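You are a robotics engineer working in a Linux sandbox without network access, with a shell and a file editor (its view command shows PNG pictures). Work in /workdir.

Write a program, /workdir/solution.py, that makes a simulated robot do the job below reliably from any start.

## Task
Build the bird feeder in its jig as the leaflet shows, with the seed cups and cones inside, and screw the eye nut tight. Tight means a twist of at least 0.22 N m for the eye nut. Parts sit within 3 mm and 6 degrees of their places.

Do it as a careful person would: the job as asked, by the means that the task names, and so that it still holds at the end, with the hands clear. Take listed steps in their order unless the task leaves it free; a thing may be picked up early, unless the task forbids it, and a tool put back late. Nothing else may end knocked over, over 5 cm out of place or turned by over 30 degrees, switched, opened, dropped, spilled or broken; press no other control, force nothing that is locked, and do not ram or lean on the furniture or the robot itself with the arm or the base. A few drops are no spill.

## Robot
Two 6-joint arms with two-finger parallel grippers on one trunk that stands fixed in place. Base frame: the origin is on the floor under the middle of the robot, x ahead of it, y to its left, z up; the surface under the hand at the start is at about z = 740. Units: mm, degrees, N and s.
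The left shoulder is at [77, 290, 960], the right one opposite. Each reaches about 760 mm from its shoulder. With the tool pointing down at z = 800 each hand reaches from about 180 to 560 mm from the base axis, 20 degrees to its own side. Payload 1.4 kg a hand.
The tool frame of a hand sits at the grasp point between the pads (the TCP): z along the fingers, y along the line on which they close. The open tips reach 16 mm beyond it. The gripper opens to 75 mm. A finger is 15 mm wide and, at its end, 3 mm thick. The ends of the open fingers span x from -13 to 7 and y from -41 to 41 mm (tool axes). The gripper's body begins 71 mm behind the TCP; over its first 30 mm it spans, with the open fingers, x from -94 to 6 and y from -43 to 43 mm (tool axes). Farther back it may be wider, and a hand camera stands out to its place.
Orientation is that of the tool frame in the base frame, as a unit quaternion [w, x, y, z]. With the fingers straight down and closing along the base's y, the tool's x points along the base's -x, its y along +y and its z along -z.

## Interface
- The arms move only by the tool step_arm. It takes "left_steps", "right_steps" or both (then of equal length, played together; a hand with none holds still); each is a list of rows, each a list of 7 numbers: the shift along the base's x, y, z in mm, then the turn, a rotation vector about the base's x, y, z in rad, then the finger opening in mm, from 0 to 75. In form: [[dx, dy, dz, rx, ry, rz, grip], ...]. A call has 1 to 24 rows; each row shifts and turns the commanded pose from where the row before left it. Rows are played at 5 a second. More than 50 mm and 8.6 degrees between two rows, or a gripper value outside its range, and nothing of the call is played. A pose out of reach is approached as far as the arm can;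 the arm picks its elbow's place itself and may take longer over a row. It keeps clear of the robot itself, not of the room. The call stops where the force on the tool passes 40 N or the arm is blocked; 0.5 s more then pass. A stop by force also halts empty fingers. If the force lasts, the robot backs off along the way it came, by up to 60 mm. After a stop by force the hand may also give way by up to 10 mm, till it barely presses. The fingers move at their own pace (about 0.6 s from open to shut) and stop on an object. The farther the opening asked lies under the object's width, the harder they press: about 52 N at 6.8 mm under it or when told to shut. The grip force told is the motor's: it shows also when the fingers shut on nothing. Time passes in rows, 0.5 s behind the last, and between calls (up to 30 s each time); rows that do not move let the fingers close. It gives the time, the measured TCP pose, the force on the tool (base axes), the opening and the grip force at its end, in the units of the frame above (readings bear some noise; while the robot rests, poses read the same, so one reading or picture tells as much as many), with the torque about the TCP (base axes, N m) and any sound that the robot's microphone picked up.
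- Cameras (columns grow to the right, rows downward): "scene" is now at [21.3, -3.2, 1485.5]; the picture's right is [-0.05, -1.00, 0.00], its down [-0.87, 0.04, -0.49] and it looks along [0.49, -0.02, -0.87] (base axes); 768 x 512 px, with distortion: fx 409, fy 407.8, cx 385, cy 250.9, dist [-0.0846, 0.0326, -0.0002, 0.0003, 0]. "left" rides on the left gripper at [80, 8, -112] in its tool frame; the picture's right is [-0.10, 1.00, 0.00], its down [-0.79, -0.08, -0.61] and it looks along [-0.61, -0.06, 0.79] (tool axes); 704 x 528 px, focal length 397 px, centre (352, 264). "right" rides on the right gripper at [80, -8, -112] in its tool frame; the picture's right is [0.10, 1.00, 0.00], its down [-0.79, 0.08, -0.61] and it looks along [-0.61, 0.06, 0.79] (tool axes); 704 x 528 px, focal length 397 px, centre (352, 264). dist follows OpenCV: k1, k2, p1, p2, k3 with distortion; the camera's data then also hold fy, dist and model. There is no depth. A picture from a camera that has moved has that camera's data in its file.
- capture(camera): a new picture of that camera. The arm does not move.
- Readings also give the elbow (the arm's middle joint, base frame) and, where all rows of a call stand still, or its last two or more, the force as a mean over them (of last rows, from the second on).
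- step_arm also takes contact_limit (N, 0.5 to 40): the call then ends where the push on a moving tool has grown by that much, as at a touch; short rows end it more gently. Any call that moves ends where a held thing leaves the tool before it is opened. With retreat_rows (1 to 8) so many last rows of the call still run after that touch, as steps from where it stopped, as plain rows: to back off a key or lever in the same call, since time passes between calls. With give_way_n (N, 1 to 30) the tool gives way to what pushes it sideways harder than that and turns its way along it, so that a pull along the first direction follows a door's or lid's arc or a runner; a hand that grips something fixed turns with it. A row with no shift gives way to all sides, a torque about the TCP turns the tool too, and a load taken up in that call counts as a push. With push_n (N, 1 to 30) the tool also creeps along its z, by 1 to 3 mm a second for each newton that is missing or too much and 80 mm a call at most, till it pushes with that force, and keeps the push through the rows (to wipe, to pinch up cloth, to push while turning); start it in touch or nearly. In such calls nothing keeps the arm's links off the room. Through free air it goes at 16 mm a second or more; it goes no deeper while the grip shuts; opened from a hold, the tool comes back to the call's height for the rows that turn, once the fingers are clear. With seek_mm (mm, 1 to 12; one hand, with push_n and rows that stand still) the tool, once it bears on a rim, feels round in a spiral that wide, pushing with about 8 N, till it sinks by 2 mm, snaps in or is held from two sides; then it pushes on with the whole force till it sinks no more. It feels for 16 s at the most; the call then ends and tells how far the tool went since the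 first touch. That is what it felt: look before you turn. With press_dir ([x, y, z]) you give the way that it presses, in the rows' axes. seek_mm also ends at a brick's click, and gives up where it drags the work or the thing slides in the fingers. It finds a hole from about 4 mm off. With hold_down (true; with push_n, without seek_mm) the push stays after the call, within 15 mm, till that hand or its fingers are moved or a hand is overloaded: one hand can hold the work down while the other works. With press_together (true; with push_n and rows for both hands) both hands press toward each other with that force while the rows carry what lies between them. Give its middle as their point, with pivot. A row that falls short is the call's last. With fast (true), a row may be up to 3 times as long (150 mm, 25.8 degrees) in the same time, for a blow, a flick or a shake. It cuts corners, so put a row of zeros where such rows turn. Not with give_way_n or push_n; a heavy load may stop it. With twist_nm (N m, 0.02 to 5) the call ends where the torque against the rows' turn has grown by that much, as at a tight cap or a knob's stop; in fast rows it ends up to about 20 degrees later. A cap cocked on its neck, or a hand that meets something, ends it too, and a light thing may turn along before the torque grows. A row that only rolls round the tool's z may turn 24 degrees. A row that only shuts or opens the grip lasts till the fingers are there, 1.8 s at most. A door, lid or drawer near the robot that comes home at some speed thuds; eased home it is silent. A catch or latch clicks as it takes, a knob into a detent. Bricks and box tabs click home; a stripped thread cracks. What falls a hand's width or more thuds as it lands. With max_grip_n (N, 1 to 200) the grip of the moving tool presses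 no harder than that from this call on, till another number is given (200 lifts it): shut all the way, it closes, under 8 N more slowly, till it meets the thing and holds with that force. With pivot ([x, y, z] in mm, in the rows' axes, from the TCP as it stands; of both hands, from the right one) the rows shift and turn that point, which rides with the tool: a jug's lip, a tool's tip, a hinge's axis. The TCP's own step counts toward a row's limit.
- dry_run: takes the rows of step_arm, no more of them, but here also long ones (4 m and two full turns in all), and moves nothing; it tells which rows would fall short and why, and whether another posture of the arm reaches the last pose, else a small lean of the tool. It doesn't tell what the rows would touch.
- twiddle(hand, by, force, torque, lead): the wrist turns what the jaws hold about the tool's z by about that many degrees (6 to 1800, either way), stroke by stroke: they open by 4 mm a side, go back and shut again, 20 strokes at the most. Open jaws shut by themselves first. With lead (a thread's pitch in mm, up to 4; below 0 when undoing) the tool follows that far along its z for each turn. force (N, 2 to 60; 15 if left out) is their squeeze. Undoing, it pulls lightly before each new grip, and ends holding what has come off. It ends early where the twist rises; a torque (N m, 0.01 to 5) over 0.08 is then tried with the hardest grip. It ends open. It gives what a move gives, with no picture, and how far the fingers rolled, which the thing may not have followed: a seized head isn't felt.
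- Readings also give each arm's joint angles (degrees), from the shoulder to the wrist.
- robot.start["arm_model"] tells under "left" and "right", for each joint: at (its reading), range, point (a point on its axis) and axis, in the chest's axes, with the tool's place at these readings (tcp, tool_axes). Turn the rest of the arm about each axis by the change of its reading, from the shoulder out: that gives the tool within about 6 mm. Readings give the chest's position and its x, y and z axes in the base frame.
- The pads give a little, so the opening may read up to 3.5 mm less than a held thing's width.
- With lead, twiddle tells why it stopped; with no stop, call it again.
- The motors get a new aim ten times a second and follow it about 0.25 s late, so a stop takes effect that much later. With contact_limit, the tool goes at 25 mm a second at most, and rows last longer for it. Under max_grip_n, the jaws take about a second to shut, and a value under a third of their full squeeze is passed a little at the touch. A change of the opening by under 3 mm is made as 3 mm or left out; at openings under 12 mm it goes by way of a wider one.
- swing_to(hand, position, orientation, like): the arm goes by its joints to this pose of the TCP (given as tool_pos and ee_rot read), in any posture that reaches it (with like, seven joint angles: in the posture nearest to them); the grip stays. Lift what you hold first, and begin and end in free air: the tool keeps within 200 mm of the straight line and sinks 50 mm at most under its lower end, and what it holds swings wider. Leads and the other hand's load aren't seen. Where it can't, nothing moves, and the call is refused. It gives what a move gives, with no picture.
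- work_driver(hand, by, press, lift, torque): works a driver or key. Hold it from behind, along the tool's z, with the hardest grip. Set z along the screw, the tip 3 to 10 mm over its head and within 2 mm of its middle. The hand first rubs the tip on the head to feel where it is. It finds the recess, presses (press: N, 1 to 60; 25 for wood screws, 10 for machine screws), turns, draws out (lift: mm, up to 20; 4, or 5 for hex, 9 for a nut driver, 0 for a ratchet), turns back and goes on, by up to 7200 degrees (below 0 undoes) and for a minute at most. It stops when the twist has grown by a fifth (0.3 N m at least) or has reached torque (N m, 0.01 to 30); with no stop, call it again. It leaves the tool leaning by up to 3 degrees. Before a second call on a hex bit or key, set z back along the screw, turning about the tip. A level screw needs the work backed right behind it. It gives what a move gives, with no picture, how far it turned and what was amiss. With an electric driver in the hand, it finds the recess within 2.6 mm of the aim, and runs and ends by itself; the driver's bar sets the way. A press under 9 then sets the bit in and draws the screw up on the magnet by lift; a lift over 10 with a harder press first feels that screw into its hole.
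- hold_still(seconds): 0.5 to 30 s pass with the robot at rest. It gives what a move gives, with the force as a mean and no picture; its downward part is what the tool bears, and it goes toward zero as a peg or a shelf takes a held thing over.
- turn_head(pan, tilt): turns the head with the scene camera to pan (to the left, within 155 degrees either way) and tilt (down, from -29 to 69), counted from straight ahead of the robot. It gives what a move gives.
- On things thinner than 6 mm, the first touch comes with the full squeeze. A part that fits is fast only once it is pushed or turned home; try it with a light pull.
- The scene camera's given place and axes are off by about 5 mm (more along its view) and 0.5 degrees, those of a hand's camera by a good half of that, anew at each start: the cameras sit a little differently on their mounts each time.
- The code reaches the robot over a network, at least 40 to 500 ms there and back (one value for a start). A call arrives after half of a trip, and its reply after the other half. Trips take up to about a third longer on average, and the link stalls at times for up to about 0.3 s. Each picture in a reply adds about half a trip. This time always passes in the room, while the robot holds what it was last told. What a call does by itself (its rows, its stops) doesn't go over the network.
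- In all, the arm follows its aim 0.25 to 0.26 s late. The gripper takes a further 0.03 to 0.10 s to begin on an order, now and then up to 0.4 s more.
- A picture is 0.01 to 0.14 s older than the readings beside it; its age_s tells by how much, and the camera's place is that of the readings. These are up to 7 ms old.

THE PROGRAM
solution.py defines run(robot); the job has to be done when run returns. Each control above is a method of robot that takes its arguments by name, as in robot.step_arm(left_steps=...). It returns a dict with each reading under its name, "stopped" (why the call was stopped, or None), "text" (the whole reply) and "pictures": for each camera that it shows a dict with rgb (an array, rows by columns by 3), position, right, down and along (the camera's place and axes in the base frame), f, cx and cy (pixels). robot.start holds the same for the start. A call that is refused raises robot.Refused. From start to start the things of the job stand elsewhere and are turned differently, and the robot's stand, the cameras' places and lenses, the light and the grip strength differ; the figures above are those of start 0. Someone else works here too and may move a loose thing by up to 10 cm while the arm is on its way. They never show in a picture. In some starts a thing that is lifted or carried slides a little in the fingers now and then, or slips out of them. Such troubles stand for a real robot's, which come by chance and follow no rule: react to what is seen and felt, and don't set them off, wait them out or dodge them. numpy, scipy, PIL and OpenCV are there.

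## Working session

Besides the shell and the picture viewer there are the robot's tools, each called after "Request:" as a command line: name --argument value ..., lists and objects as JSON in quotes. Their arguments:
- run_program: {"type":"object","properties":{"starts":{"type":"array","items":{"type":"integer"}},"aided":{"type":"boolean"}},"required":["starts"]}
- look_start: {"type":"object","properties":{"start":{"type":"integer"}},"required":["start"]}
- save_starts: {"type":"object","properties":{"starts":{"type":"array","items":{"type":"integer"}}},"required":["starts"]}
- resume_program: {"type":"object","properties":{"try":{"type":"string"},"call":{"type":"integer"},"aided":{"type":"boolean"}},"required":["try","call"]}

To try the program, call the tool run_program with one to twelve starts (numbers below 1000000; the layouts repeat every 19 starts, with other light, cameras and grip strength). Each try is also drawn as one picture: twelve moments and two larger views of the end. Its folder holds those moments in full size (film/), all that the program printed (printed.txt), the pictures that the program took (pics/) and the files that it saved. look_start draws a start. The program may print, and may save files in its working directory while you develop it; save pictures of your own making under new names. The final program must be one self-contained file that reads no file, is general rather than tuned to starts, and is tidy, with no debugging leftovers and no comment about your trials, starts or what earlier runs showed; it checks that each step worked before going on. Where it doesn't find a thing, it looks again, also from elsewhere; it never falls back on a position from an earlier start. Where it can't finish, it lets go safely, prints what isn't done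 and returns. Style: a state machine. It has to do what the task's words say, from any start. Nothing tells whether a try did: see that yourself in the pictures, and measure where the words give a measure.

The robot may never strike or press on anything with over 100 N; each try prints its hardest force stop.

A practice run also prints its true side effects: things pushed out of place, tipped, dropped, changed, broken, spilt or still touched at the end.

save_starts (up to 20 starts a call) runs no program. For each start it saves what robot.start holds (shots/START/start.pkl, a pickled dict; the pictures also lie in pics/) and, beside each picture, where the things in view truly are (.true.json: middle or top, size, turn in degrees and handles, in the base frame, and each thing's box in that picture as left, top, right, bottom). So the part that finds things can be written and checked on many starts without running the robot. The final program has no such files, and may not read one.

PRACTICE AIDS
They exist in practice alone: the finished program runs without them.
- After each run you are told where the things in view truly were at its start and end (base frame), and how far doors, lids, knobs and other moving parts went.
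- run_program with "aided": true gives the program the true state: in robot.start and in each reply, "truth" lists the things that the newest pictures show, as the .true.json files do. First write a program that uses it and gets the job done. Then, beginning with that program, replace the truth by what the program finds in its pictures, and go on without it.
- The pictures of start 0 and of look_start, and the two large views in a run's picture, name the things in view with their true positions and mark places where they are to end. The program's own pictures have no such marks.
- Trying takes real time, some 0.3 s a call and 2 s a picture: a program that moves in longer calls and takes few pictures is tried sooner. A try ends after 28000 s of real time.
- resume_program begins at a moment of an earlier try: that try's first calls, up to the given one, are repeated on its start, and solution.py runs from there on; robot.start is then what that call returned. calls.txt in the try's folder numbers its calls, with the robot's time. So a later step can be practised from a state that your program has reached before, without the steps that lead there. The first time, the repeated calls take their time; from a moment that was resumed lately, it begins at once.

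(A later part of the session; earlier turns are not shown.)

```bash
cd /workdir; cat src/g_world.py; cat dev/hook.py dev/x11.py dev/mk.sh dev/ed.py
```

```text
# ---------------------------------------------------------------- what is known of the table

def in_picture(camera, points, hiders):
    """Which of the points a hand's camera at this pose would show."""
    local = apply(inverse(camera), points)
    return in_sight(camera[:3, 3], points, hiders) & (abs(local[:, :2]) < local[:, 2:] * (0.85, 0.63)).all(1)


class World:
    """The jig, the parts and the robot's surroundings, kept up to date by looking."""

    def __init__(self, robot, drive):
        self.robot, self.drive = robot, drive
        self.stand = Body(robot_stand(), np.eye(4), traced=False)
        self.kit, self.fixtures, self.solids, self.parts, self.margin = None, [], [self.stand], [], 3.0
        self.missing, self.lost, self.tints, self.views, self.support = list(LOOSE), [], {}, {}, 0.0

    def set_kit(self, kit):
        self.kit = kit
        self.fixtures = [Body(BASE, kit), Body(JIG_AND_RACKS, kit)]
        self.solids = [Body(MAT, kit), self.stand, Body(TABLE, kit, traced=False), Body(LEAFLET, kit, traced=False)]
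        self.parts = [Part(kind.shape, kit @ pose, spread(0.5, 0.3), kind=kind, travel=travel) for kind, pose, travel in RACKED]

    def capture(self, camera):
        return View(self.robot.capture(camera=camera)["pictures"][camera])

    def refresh(self):
        """Brings up to date what goes with the arms."""
        self.stand.pose = shift(*np.mean([apply(arm.base, arm_base(arm.hand)) - arm_base(arm.hand) for arm in self.drive.arms], 0))
        for part in self.parts:
            if part.holder:
                part.pose = part.holder.pose @ part.in_hand

    def bodies(self):
        """All that shows in a picture or hides something in it."""
        self.refresh()
        grippers = [Body(gripper(round(arm.width), False), arm.pose, traced=False) for arm in self.drive.arms]
        return self.fixtures + self.solids[:2] + self.parts + grippers

    def padded_stand(self):
        """The robot's stand with a margin, which at its front leaves out the parts that lie close to it."""
        stand = self.stand
        gaps = [stand.shape.distance(apply(inverse(stand.pose) @ part.pose, part.shape.corners)).min() for part in self.parts]
        return Body(robot_stand(14, int(np.clip(min(gaps, default=np.inf) - 6, 0, 14))), stand.pose)

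    def room(self, arm=None, without=(), coming=()):
        """What the arm must keep clear of; with no arm named, all but the arms. Parts that lie about get a margin."""
        self.refresh()
        other = arm and self.drive.other(arm)
        parts = [part for part in self.parts if part not in without and part.holder in (None, other)]
        solids = [self.padded_stand() if solid is self.stand else solid for solid in self.solids]
        extra = [apply(part.pose, part.shape.skin + self.margin * RNG.permutation(np.resize(SPHERE, part.shape.skin.shape)))
                 for part in parts if part in self.strays()]
        if other:
            extra += [points for pose in (other.pose, *coming) for points in arm_skin(other, pose, other.width)]
            solids.append(Body(Links(other.balls_at(other.q)), np.eye(4)))
        return Room(self.fixtures + parts, solids, extra)

    def floor(self, without=(), besides=()):
        return Floor(self.kit, self.fixtures + [part for part in self.parts if not part.holder and part not in without] + list(besides))

    def find_kit(self, view):
        """Finds the jig and its racks in the scene camera's picture; returns whether it did."""
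        height = TABLE_HEIGHT - TABLE_TOP
        self.set_kit(shift(450, 0, height))
        trace = Trace(view, self.fixtures + self.solids[:1] + self.parts, pitch=8)
        points = apply(inverse(self.kit), trace.points[::len(trace.points) // 300 + 1])
        bins = trace.bins()[::len(trace.points) // 300 + 1]
        places = np.array(list(itertools.product(range(280, 640, 7), range(-260, 260, 7), [height])), np.float32)
        guesses = []
        for yaw in range(-15, 16, 3):
            scores = np.concatenate([view.edge_scores(some[:, None] + apply(turn(Z, yaw), points), bins, 2)
                                     for some in np.array_split(places, 20)])
            guesses.append((scores.max(), shift(*places[scores.argmax()]) @ turn(Z, yaw)))
        self.set_kit(max(guesses, key=lambda guess: guess[0])[1])
        view.cov = spread(8, 1.5)
        bodies = self.fixtures + self.solids[:1] + self.parts
        support, _ = self.locate(view, bodies).support()
        kit = view.told @ inverse(view.pose) @ self.kit
        sight = kit[:3, 3] - view.told[:3, 3]
        kit = shift(*view.told[:3, 3] + sight * (height - view.told[2, 3]) / sight[2]) @ turn(Z, np.degrees(np.arctan2(kit[1, 0], kit[0, 0])))
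        view.pose = kit @ inverse(self.kit) @ view.pose
        self.set_kit(kit)
        return support > 0.2

    @staticmethod
    def locate(view, bodies, traced=None):
        """Moves the view till the picture fits the bodies."""
        priors, trace = {view: view.pose}, Trace(view, bodies, traced)
        view.pose = nudged(view.pose, -search([trace], bodies, view.pose[:3, 3], view.cov))
        adjust([Trace(view, bodies, traced)], [view], priors=priors)
        trace = Trace(view, bodies, traced)
        adjust([trace], [view], (1.4, 1, 0.8), priors=priors)
        return trace

    def scan(self, view, camera):
        """Makes a located picture ready to be searched; the mat tells the camera's colour cast."""
        bodies = self.bodies()
        points = apply(self.kit, np.array(list(itertools.product(range(-180, 140, 20), range(-400, 400, 20), [MAT_TOP + 0.5]))))
        points = points[in_sight(view.pose[:3, 3], points, bodies) & view.inside(view.project(points))]
        if len(points) > 40 or camera not in self.tints:
            self.tints[camera] = np.median(view.sample(tone_features(view), view.project(points)), 0) * np.float32((1, 1, 0))
        scan = Scan(view, self.tints[camera])
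        scan.explain([Body(body.shape, body.pose, traced=body.traced) for body in bodies + self.solids[3:] if body not in self.loose()])
        return scan

    def loose(self):
        return [part for part in self.parts if not part.seat and not part.holder]

    def strays(self):
        """The loose parts that are not in their racks."""
        return [part for part in self.loose() if not part.traced]

    def shows(self, arm, part):
        """Whether the hand's camera has enough of the part before it to tell where it is."""
        hiders = [body for body in self.bodies() if body is not part]
        return in_picture(arm.pose @ arm.mount, apply(part.pose, part.shape.skin[::3]), hiders).mean() > 0.3

    def expect_resting(self, part):
        """Sets how far from its noted pose a part that lies somewhere is to be looked for."""
        if part.traced:
            part.cov = spread(1.2, 0.6)
        elif part.kind is NUT:
            part.cov = spread((3, 3, 2.5), (3, 3, 6))
            part.cov[3:, 3:] += np.outer(part.pose[:3, 2], part.pose[:3, 2]) * np.radians(10) ** 2
        elif self.floor([part]).lay_flat(part):
            part.cov = spread((3, 3, 0.6), (1, 1, 3 if part.kind.long else 8))
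        else:
            part.cov = resting_doubt(part.kind, part.pose) + spread(1, 1.5)

    def lose(self, part):
        part.holder = None
        self.parts.remove(part)
        self.missing.append(part.kind)
        self.lost.append(part)

    def confirm(self, scans):
        """Drops the loose parts that the scans don't show where they were."""
        for part in self.loose():
            views = [Trace(scan.view, scan.bodies + self.loose(), [part], 2).measure(3).support() for scan in scans]
            if max([share for share, count in views if count > 25], default=1) < 0.45:
                self.lose(part)

    def take_stock(self, scans, places, effort, enough):
        """Looks for the missing parts near the places; returns the best guess that was too weak, if any."""
        scans, found = [scan.copy(self.loose()) for scan in scans], {}
        while self.missing:
            floor = self.floor()
            found = {kind: found.get(kind) or best_guess(scans, floor, kind, places, effort, self.lost) for kind in self.missing}
            score, part = found.pop(max(found, key=lambda kind: found[kind][0]))
            if score < enough:
                return part if score > 0.4 * enough else None
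            self.missing.remove(part.kind)
            self.parts.append(part)
            for scan in scans:
                scan.explain([Body(part.shape, part.pose)])
            found = {kind: (score, other) for kind, (score, other) in found.items()
                     if part.shape.distance(apply(inverse(part.pose) @ other.pose, other.shape.skin)).min() > 5}
        self.lost = []
        return None

    def calibrate_mount(self, arm):
        """Finds how the hand's camera sits, from its view of the fingers at several openings."""
        views = []
        for opening in (75, 40, AJAR):
            self.drive.set_grip(arm, opening)
            views.append((self.capture(arm.hand), arm.width))
        arm.mount = fit_mount(views, nominal_mount(arm.hand))

    def look(self, arms, part=None, hoped=()):
        """Takes a picture with each of these hands' cameras, and corrects from them the arms and the part.

        The part is also tried in the poses that are hoped for. Returns whether the pictures bear it out.
        """
        self.views = views = {arm: self.capture(arm.hand) for arm in arms}
        for arm, view in views.items():
            arm.stands_at(view.told @ inverse(arm.told_mount))
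        bodies, priors, ties, adrift = self.bodies(), {}, [], []
        landmarks = [body for body in bodies if body.traced and body is not part]
        for arm, view in views.items():
            view.pose, view.cov, _ = arm.camera()
            priors[view] = view.pose
            trace = Trace(view, bodies, landmarks)
            if len(trace.owner) > 60:
                view.pose = nudged(view.pose, -search([trace], landmarks, view.pose[:3, 3], 1.5 * view.cov + spread(0.8, 0.15), 600))
                adjust([Trace(view, bodies, landmarks)], [view], (2, 1.4, 1), priors=priors)
            else:
                adrift.append(view)
        focus = [part] if part else []
        if part:
            before, main = part.pose, views[part.holder or arms[0]]
            if part.holder:
                part.expect_in_hand(main.pose @ inverse(part.holder.mount))
            elif main in adrift:
                carry = lever(part.pose[:3, 3] - main.pose[:3, 3])
                part.cov = part.cov + carry @ main.cov @ carry.T
            priors[part] = self.match(part, [view for view in views.values() if view is main or view not in adrift], bodies, hoped)
            doubt, relative = part.cov, inverse(main.pose) @ priors[part]
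            if part.holder:
                ties.append((main, part, relative, doubt))
                part.cov = None
            for view in set(adrift) - {main}:
                view.pose = nudged(view.pose, -search([Trace(view, bodies, focus, 2)], focus, view.pose[:3, 3], 3 * view.cov))
        for widths in ((2, 1.4, 1), (1.2, 1, 0.8, 0.8)):
            traces = [Trace(view, bodies, traced, pitch) for view in views.values() for traced, pitch in ((landmarks, 4), (focus, 2))]
            covs = adjust(traces, [*views.values(), *focus], widths, ties, priors)
        for arm, view in views.items():
            arm.learn(view.pose, covs[view])
        if not part:
            return True
        self.support, part.cov = borne_out(traces, part), doubt
        if self.support < (0.33 if part.kind is CONE else 0.4):
            part.pose = before
            return False
        part.cov = part.kind.blur * adjust(traces[1::2], focus, (0.8,))[part]
        expected = main.pose @ relative if part.holder else priors[part]
        part.pose = blend(expected, doubt, unspun(part.pose, expected) if part.kind.round else part.pose, part.cov)
        if part.holder:
            part.in_hand = part.holder.mount @ inverse(main.pose) @ part.pose
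        return True

    @staticmethod
    def match(part, views, bodies, hoped):
        """Brings the part onto its edges, searching more widely if they are not where it should be.

        Returns the pose round which it was found, and leaves the part with the covariance that allowed for it.
        """
        expected, doubt, fits = part.pose, part.cov, []
        noise, enough = (0.05, 0.45) if part.kind is CONE else (0.02, 0.6)
        for start, widening in [(pose, 1) for pose in hoped] + [(expected, widening) for widening in (1, 3, 6)]:
            part.pose, part.cov = start, doubt * widening ** 2
            part.pose = nudged(start, search([Trace(view, bodies, [part], 2) for view in views], [part], start[:3, 3], part.cov))
            traces = [Trace(view, bodies, [part], 2) for view in views]
            adjust(traces, [part], (2, 1.4, 1, 1), priors={part: start})
            fits.append((borne_out(traces, part) - noise * (widening + (start is expected)), part.pose, part.cov, start))
            if start is expected and max(fit[0] for fit in fits) > enough - noise:
                break
        _, part.pose, part.cov, start = max(fits, key=lambda fit: fit[0])
        return start

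    def support_at(self, part, pose):
        """How well the newest pictures would bear out the part in this pose."""
        trial = Part(part.shape, pose, spread(0.6, 0.6), kind=part.kind)
        bodies = [trial if body is part else body for body in self.bodies()]
        traces = [Trace(view, bodies, [trial], 2) for view in self.views.values()]
        adjust(traces, [trial], (1.4, 1, 1), priors={trial: pose})
        return borne_out(traces, trial)

    def sort_sides(self, part):
        """Turns a bar's noted pose over if the newest pictures show its notches or its groove on the other side."""
        flip, evidence = shift(*part.shape.centre) @ turn(X, 180) @ shift(*-part.shape.centre), []
        shared = cKDTree(apply(flip, part.shape.outline[0]))
        for pose in (part.pose, part.pose @ flip):
            trial = Body(part.shape, pose)
            bodies = [trial if body is part else body for body in self.bodies()]
            traces = [Trace(view, bodies, [trial], 2) for view in self.views.values()]
            evidence.append(sum((trace.measure(3).match(1.2)[1] - 0.4) @ (shared.query(trace.place)[0] > 1.5)
                                for trace in traces if len(trace.owner)))
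        if evidence[1] > max(evidence[0], 0) + 15:
            part.turn_round(flip)

    def sort_out(self, part):
        """Makes sure which way up a part is; returns whether the newest pictures could tell."""
        if part.kind in (RAIL, BEAM, BOARD):
            self.sort_sides(part)
        return part.kind is not CUP or self.sort_ends(part)

    def sort_ends(self, cup):
        """Turns a cup's noted pose round if the newest pictures show seeds at its bottom or none at its top.

        Returns whether one of them shows an end well enough to tell.
        """
        hiders, flip = [body for body in self.bodies() if body is not cup], shift(z=CUP_HEIGHT) @ turn(X, 180)
        for view, (end, top) in itertools.product(self.views.values(), ((cup.pose @ shift(z=CUP_HEIGHT + 1), True), (cup.pose @ turn(X, 180), False))):
            facing = unit(view.pose[:3, 3] - end[:3, 3]) @ end[:3, 2]
            if facing > 0.45 and in_picture(view.pose, apply(end, SPHERE * (10, 10, 0)), hiders).mean() > 0.9:
                if (speckle(view, end) > 1.6) != top:
                    cup.turn_round(flip)
                return True
        return False


def borne_out(traces, part):
    shares, counts = np.array([trace.support([part]) for trace in traces]).T
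    return shares @ counts / max(counts.sum(), 20)


def finger_edges(opening):
    """Points on those edges of the fingers that the hand's own camera sees."""
    z, back, front, inner, outer = np.array(FINGER).T
    lines = [(a, b, int(1.2 * (a[2] - b[2])) + 1) for x, y in ((front, outer), (back, inner))
             for a, b in itertools.pairwise(np.c_[x, y + opening / 2, z])]
    lines.append((*[np.array([front[0], opening / 2 + y, z[0]]) for y in (0.7, 2.0)], 9))
    place = np.vstack([np.linspace(a, b, count, endpoint=False) for a, b, count in lines])
    tangent = np.vstack([np.tile(unit(b - a), (count, 1)) for a, b, count in lines])
    return *[np.vstack([points, points * (1, -1, 1)]) for points in (place, tangent)], np.zeros(2 * len(place), int)


def fit_mount(views, mount):
    """The camera's pose in the tool frame that fits these pairs of view and opening."""
    tool, traces, fits = Body(None, np.eye(4), spread(2.8, 0.07)), [], []
    for view, opening in views:
        view.pose = mount
        traces.append(Trace(view, [tool], edges=finger_edges(opening)))
    for start in [search(traces, [tool], np.zeros(3), 1.5 * tool.cov) for _ in range(4)]:
        tool.pose = nudged(np.eye(4), start)
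        for widths in ((3, 2, 1.4, 1), (1.4, 1, 1, 0.8, 0.8)):
            adjust(traces, [tool], widths, priors={tool: np.eye(4)})
        fits.append((sum(trace.support()[0] for trace in traces), tool.pose))
    return inverse(max(fits, key=lambda fit: fit[0])[1]) @ mount


# ---- development only
import pickle, time, traceback, resource
np.set_printoptions(precision=2, suppress=True, linewidth=220)
import builtins, os
def print(*a, loud=None, flush=None):
    text = ' '.join(map(str, a))
    if os.path.exists("dev/hook.py"): return builtins.print(text)
    with open('notes.txt', 'a') as f: f.write(text + '\n')
    if loud or text.startswith(('Not done', 'The bird', 'Traceback', 'wall')): builtins.print(text[:300] if not text.startswith('Trace') else text)
LOG = {'calls': [], 'looks': [], 'snaps': {}}
WALL = {}
class Rec:
    def __init__(s, robot): s._r = robot; s.start = robot.start; s.Refused = robot.Refused; s.n = 0; s.last = robot.start
    def __getattr__(s, name):
        def f(**k):
            t = time.time(); r = getattr(s._r, name)(**k); s.n += 1; WALL[name] = WALL.get(name, 0) + time.time() - t
            if 'left_tool_pos' in r: s.last = r
            LOG['calls'].append((s.n, name, k, {a: b for a, b in r.items() if a != 'pictures'}))
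            if r.get('stopped'): print('   [%d] stopped:' % s.n, r['stopped'])
            elif 'out of reach' in r.get('text', ''): print('   [%d] OUT OF REACH' % s.n)
            if 'heard:' in r.get('text', ''): print('   [%d] heard:' % s.n, r['text'].split('heard:')[1][:60].strip())
            return r
        return f
def note(*a): print('   ' + ' '.join(str(np.round(x, 1)) if isinstance(x, (np.ndarray, float)) else str(x) for x in a))
def tell(self, tag):
    e = self.errors()
    note(tag, (e[0] if not self.seat.reach else e.ravel()), 'tilt', axes_along(self.way).T @ twist_between(self.home, self.part.pose)[3:] * 57.3, 'F', self.arm.force)
Fitting.tell = tell
_capture = World.capture
def capture(self, camera):
    v = _capture(self, camera); v.n = self.robot.n; v.camera = camera; return v
World.capture = capture
_look = World.look
VERBOSE = True
def look(self, arms, part=None, hoped=()):
    before = {a: a.camera() for a in arms}; pre = part and (part.holder.pose @ part.in_hand if part.holder else part.pose)
    out = _look(self, arms, part, hoped); views = self.views
    txt = ''
    for k, (a, v) in enumerate(views.items()):
        e = twist_between(before[a][0], v.pose)
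        txt += ' %s#%d d%.1f/%.1f' % (a.hand[0], v.n, np.linalg.norm(e[:3]), np.degrees(np.linalg.norm(e[3:])))
    if part: txt += ' | %s s%.2f' % (np.round(twist_between(pre, part.pose) * [1, 1, 1, 57.3, 57.3, 57.3], 1), self.support)
    if VERBOSE: print('      look' + txt)
    LOG['looks'].append(dict(views=[(v.n, v.camera, v.pose) for v in views.values()], kit=self.kit,
        parts=[(p.kind.name, p.pose, p is part) for p in self.parts], arms={a.hand: (a.q, a.pose, a.width, a.mount, a.state.copy()) for a in self.drive.arms},
        before={a.hand: before[a][:2] for a in arms}))
    return out
World.look = look
_best_guess = best_guess
def best_guess(*a):
    s, p = _best_guess(*a); p.score = s; return s, p
def dump(): pickle.dump(LOG, open('log.pkl', 'wb'))
def run(robot):
    t = time.time()
    try: main(Rec(robot))
    except Exception: print(traceback.format_exc())
    print('wall %.0f' % (time.time() - t), {k: round(v) for k, v in WALL.items()}, 'cpu %.0f' % time.process_time(), 'MB', resource.getrusage(0).ru_maxrss // 1024)
    dump()
KINDS = {k.name: k for k in (PERCH, CUP, CONE, GABLE, RAIL, BEAM, SLAT, BOARD, BEAD, NUT)}
SEATS = [s for step in LEAFLET_STEPS for s in step]
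def snapshot(w):
    return pickle.dumps(dict(n=w.robot.n, kit=w.kit, arms=[dict(a.__dict__) for a in w.drive.arms], extra=w.tints, missing=[k.name for k in w.missing],
        parts=[dict(p.__dict__, shape=None, kind=p.kind.name, seat=p.seat and SEATS.index(p.seat) + 1, holder=p.holder and p.holder.hand) for p in w.parts]))
def restore(w, blob):
    S = pickle.loads(blob); w.set_kit(S['kit']); w.robot.n = S['n']; w.tints = S['extra']; w.missing = [KINDS[k] for k in S['missing']]
    for a, d in zip(w.drive.arms, S['arms']):
        if len(d['state']) == 21:
            s = d.pop('state'); d.pop('cov'); a.state = np.r_[s[:6] - sag(d['q']), np.zeros(12), s[12:15], 0, 0, 0, s[15:]]; a.cov = a.cov.copy(); a.cov[:6, :6] /= 9; a.cov[18:21, 18:21] /= 9
        a.__dict__.update(d)
    w.parts = []
    for d in S['parts']:
        k = KINDS[d['kind']]; p = Part(k.shape, d['pose']); p.__dict__.update(d, shape=k.shape, kind=k, seat=d['seat'] and SEATS[d['seat'] - 1], holder=d['holder'] and w.drive.arms[HANDS.index(d['holder'])]); p.gripped = p.in_hand if p.gripped is None else p.gripped; w.parts.append(p)
def where(w, p): return (inverse(w.kit) @ p.pose)[:3, 3].round().astype(int)
def wrap(name, before=None, after=None):
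    old = getattr(Builder, name)
    def new(self, *a):
        t = time.process_time()
        if before: before(self)
        out = old(self, *a)
        if after: after(self, out, time.process_time() - t)
        return out
    new.__name__ = name; setattr(Builder, name, new)
def snap(b): LOG['snaps'][b.robot.n] = snapshot(b.world)
def planned(b, out, t):
    if out is None or out.__name__ in ('make_way', 'choose', 'reach_nut'): return
    leg = b.leg; h = leg.first if out.__name__ == 'take' else leg.second
    note('==' if out.__name__ == 'take' else '--', out.__name__, b.part.kind.name, where(b.world, b.part), 'for', SEATS.index(b.seat), 'call', b.robot.n, 'cost %.1f' % leg.cost, h.arm.hand,
         'g', h.grasp[:3, 3], 'z', leg.first.pose[:3, 2], leg.second.pose[:3, 2], 'stop', leg.second.stop, 'sl %.0f' % slack(h.arm.joints(leg.second.pose)),
         'BLOCKER' if b.blocked else 'HANDOVER' if leg.taker else '' if leg.second is leg.last else 'RELAY', '%.0fs' % t)
wrap('choose', snap, planned); wrap('make_way', None, planned); wrap('carry', snap, planned)
wrap('search', None, lambda b, out, t: note('survey', [(p.kind.name[-5:], round(float(getattr(p, 'score', 0)), 1), *map(int, where(b.world, p)), round(np.degrees(np.arccos(p.pose[2, 2].clip(-1, 1))))) for p in b.world.strays()], 'missing', [k.name for k in b.world.missing], '%.0fs' % t))
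def main(robot):
    b = Builder(robot)
    wrap('reach_nut', snap); wrap('run_down', snap); wrap('tighten', snap); wrap('survey', snap)
    b.run(b.wake)
#!/bin/bash
cd /workdir; cat "$@" > solution.py; python3 -c "
import runpy; g=runpy.run_path('solution.py'); assert 'run' in g; print('ok')"; python3 -m pyflakes solution.py 2>/dev/null | grep -i undefined; true
def sub(f,a,b):
    f='/workdir/'+f; s=open(f).read(); assert s.count(a)==1,(f,a,s.count(a)); open(f,'w').write(s.replace(a,b))
def cut(f,a,b,new):
    f='/workdir/'+f; s=open(f).read(); assert s.count(a)==1,(f,a,s.count(a)); i=s.index(a); j=s.index(b,i) if b else len(s); open(f,'w').write(s[:i]+new+s[j:])
```

```bash
cd /workdir; ls -d tries/* 2>/dev/null | tail -14; ls; d=$(ls -d tries/029* 2>/dev/null); for n in $(find . -name notes.txt -newer bak/src_029/a_head.py | sort); do echo $n; grep -a "swing" $n | tr '\n' ';' | cut -c1-260; echo; awk '/swing/{f=1} f&&/shut/{printf "%s ", $2}' $n; echo; done
```

```text
__pycache__
bak
dev
pics
runs
shots
solution.py
src
start0
survey
./runs/029_start166/notes.txt
   swing 4.0 right 30 70 -20;   swing 5.5 left 50 -13.4 -73.4;   swing 3.9 right 30 70 -20;   swing 11.2 left 60 -73.0 -93.0;   swing 4.3 right 35 82.8 -7.2;

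31.0 6.0 31.2 6.2 31.2 6.2 31.0 6.0 31.2 6.0 31.0 6.0 31.2 6.0 31.0 6.0 31.2 6.0 31.2 6.0 6.0 
./runs/029_start167/notes.txt
   swing 4.0 right 30 70 -20;   swing 5.2 left 40 -15.6 -75.6;

6.2 31.1 6.2 31.1 6.2 31.1 6.2 31.1 6.2 31.1 6.2 31.1 6.2 31.1 6.2 31.1 6.2 31.1 6.2 
./runs/029_start168/notes.txt
   swing 3.8 right 25 80 -10;   swing 4.4 left 35 20.0 -70.0;   swing 4.9 right 35 107.9 17.9;

30.9 6.1 30.9 6.1 30.9 6.5 30.9 6.1 31.3 6.1 30.9 6.1 30.9 6.1 30.9 6.5 31.3 6.1 6.1 
./runs/029_start169/notes.txt
   swing 3.9 right 25 90 0;   swing 3.2 right 25 55.6 -4.4;

6.3 31.4 6.3 31.1 6.7 31.1 6.3 31.1 6.3 31.1 6.3 31.1 6.3 31.1 6.3 31.1 6.3 5.9 
./runs/029_start170/notes.txt


./runs/029_start171/notes.txt
   swing 3.9 right 25 80 -10;   swing 4.8 left 45 -11.9 -101.9;   swing 2.9 left 45 0 -90;   swing 4.1 right 30 89.4 -0.6;

31.0 6.1 31.3 6.1 31.3 6.1 31.7 6.1 31.3 6.1 31.0 6.1 31.3 6.1 31.0 6.5 31.3 6.5 31.3 6.1 
./runs/029_start172/notes.txt
   swing 4.3 right 35 80 -10;   swing 4.9 right 45 92.1 2.1;   swing 2.9 right 45 80 -10;   swing 3.0 right 45 67.4 -22.6;   swing 2.9 right 45 80 -10;   swing 3.0 right 45 67.9 -22.1;   swing 2.9 right 45 80 -10;   swing 3.0 right 45 67.8 -22.2;   swing 2.9 r

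31.1 5.9 6.3 31.1 5.9 31.1 5.9 31.1 5.9 31.1 5.9 31.1 6.3 31.1 5.9 31.1 5.9 31.1 6.3 28.5 31.1 31.1 6.3 7.8 31.4 6.3 19.6 6.3 
./runs/029_start174/notes.txt
   swing 3.9 right 25 80 -10;   swing 2.9 right 25 96.8 6.8;   swing 4.0 left 30 8.3 -81.7;

31.2 6.4 31.0 6.2 31.0 6.2 31.0 6.2 31.0 6.2 31.0 6.2 31.0 6.2 31.0 6.2 31.0 6.1 6.2 
./runs/029_start176/notes.txt
   swing 3.7 left 20 10 -80;   swing 4.0 left 20 -56.7 -116.7;   swing 4.8 right 30 62.1 2.1;

6.1 30.9 6.1 30.9 6.1 31.3 6.1 30.9 6.1 31.3 6.1 30.9 6.1 30.9 6.1 30.9 6.5 30.9 6.1 6.1 
./runs/029_start178/notes.txt
   swing 3.8 right 20 80 -10;   swing 4.0 left 30 -5.8 -95.8;

6.1 30.9 6.1 30.9 6.1 31.3 6.1 30.9 6.1 30.9 6.1 30.9 6.1 31.3 6.1 30.9 6.1 6.1 
./runs/029_start183/notes.txt
   swing 3.8 right 25 70 -20;   swing 4.1 right 25 9.5 -50.5;

6.1 31.0 6.1 31.0 6.1 31.0 6.1 31.3 6.5 31.2 6.1 31.3 6.1 31.0 6.1 31.0 6.1 6.1 
./runs/029_start184/notes.txt
   swing 4.2 left 35 10 -80;   swing 8.3 left 45 -65.5 -95.5;   swing 4.3 right 40 82.7 -7.3;

6.1 31.0 6.1 31.0 6.1 31.0 6.1 31.0 6.1 31.4 6.4 31.4 6.1 31.0 6.4 31.0 6.1 31.0 6.1 6.4 
```

```bash
cd /workdir; grep -n "Seat(" -A2 src/d_kit.py | head -70; cat dev/rb.py | head -40; cat dev/p6.py | head -40
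```

```text
188:    [Seat(PERCH, shift(s * 81, t * 45, -10), -s * X, (22,), (-s * 33, 0, 0), stops=(0, 5, 9)) for s in (1, -1) for t in SIGNS],
189:    [Seat(CUP, shift(s * 32, 0, -15), -Z, (15,), (0, 0, 0), stops=(0, 7)) for s in (1, -1)],
190:    [Seat(CONE, shift(0, s * 45), -Z, (15.7,), (0, 0, 0)) for s in SIGNS],
191:    [Seat(GABLE, shift(0, s * 78, 0.8), -Z, (15.2,), (0, 0, -16), 20) for s in (1, -1)],
192:    [Seat(RAIL, shift(s * 62.1, 0, 17.2) @ ALONG, -Z, (12.6, 7.8), (0, 0, -5.2), 78, (0, 4), s * np.array((0, 2.5, 4)))
193-     for s in (1, -1)],
194:    [Seat(BEAM, shift(0, 0, 92.5) @ ALONG, -Z, (66.2, 24.3, 5.6), (0, 0, -12), 78, (0, 15))],
195:    [Seat(SLAT, shift(z=1) @ on_roof(x) @ shift(z=3.5) @ ALONG, -on_roof(x)[:3, 2], (9.1,), (0, 0, -3.5), 78, (0, 3, 4.6, 6),
196-          np.sign(x) * np.array((0, 6, 11))) for x in (-50, 50, 19.4, -19.4)],
197:    [Seat(BOARD, shift(0, 0, 110.1) @ ALONG, -Z, (30.6,), (0, 0, 6), stops=(0, 8))],
198:    [Seat(BEAD, shift(0, 0, 130.7), -Z, (21.1,), (0, 0, -5.1), stops=(0, 6, 12))],
199:    [Seat(NUT, shift(0, 0, ROD_TOP - LEAD_IN), -Z, (LEAD_IN,), (0, 0, 0), spins=range(0, 180, 15))])
exec(open('/workdir/dev/all.py').read())
np.set_printoptions(precision=2, suppress=True, linewidth=220)
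KINDS = {k.name: k for k in (PERCH, CUP, CONE, GABLE, RAIL, BEAM, SLAT, BOARD, BEAD, NUT)}
def rebuild(L,k):
    views=[]
    for n,cam,pose in k['views']:
        v=View(load(L['pic'][n])); v.pose=pose; v.n=n; v.cam=cam; views.append(v)
    parts=[(Part(KINDS[name].shape,p,kind=KINDS[name]),f) for name,p,f in k['parts']]
    bodies=[Body(BASE,k['kit']),Body(JIG_AND_RACKS,k['kit']),Body(MAT,k['kit'])]+[p for p,_ in parts]+[Body(gripper(round(x[2]),False),x[1],traced=False) for x in k['arms'].values()]
    return views,bodies,next((p for p,f in parts if f),None)
def look_at(L,n): return next(k for k in L['looks'] if any(v[0]==n for v in k['views']))
# offline from a snapshot
__name__='x'; exec(open('/workdir/dev/p2.py').read())
def from_snap(d,n):
    L=pickle.load(open(d+'/log.pkl','rb')); r=Fake(1); b=Builder(r); restore(b.world,L['snaps'][n])
    for a in b.drive.arms: r.T[a.hand]=tool_pose(a.hand,a.aim); r.w[a.hand]=a.width; a.q=a.aim
    b.part=next((p for p in b.world.parts if p.holder),None); b.seat=(b.open_seats()+[None])[0]
    if b.part: r.min_width[b.part.holder.hand]=b.part.holder.width
    return b
def why(spot,arm,index,n=6):
    b=spot.bound(arm)[index]; grasp,width=spot.grasps[0][index],spot.grasps[1][index]; room=spot.room
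    for c in np.argsort(b)[:n]:
        if b[c]==np.inf: break
        part=spot.poses[c]; pose=part@grasp; q=arm.joints(pose); travel=max(spot.travel-spot.stops[c],0)+4
        centres=arm.balls_at(q); d=np.min([room.tree.query(centres)[0]]+[s.distance(apply(p,centres)) for s,p in room.solids],axis=0)-BALL_RADII
        print('  bound %.1f stop %s z'%(b[c],spot.stops[c]),pose[:3,2],'q',q.round(),'clear %.1f'%room.clearance(arm,pose,width+2*spot.gaps[-1]),'balls %.1f'%d[2:].min(),d[2:].argmin()+2,'travel',[round(float(room.clearance(arm,moved(pose,-spot.way*s),width)),1) for s in np.linspace(0,travel,3)],bool(spot.try_hold(arm,grasp,width,c)))
```

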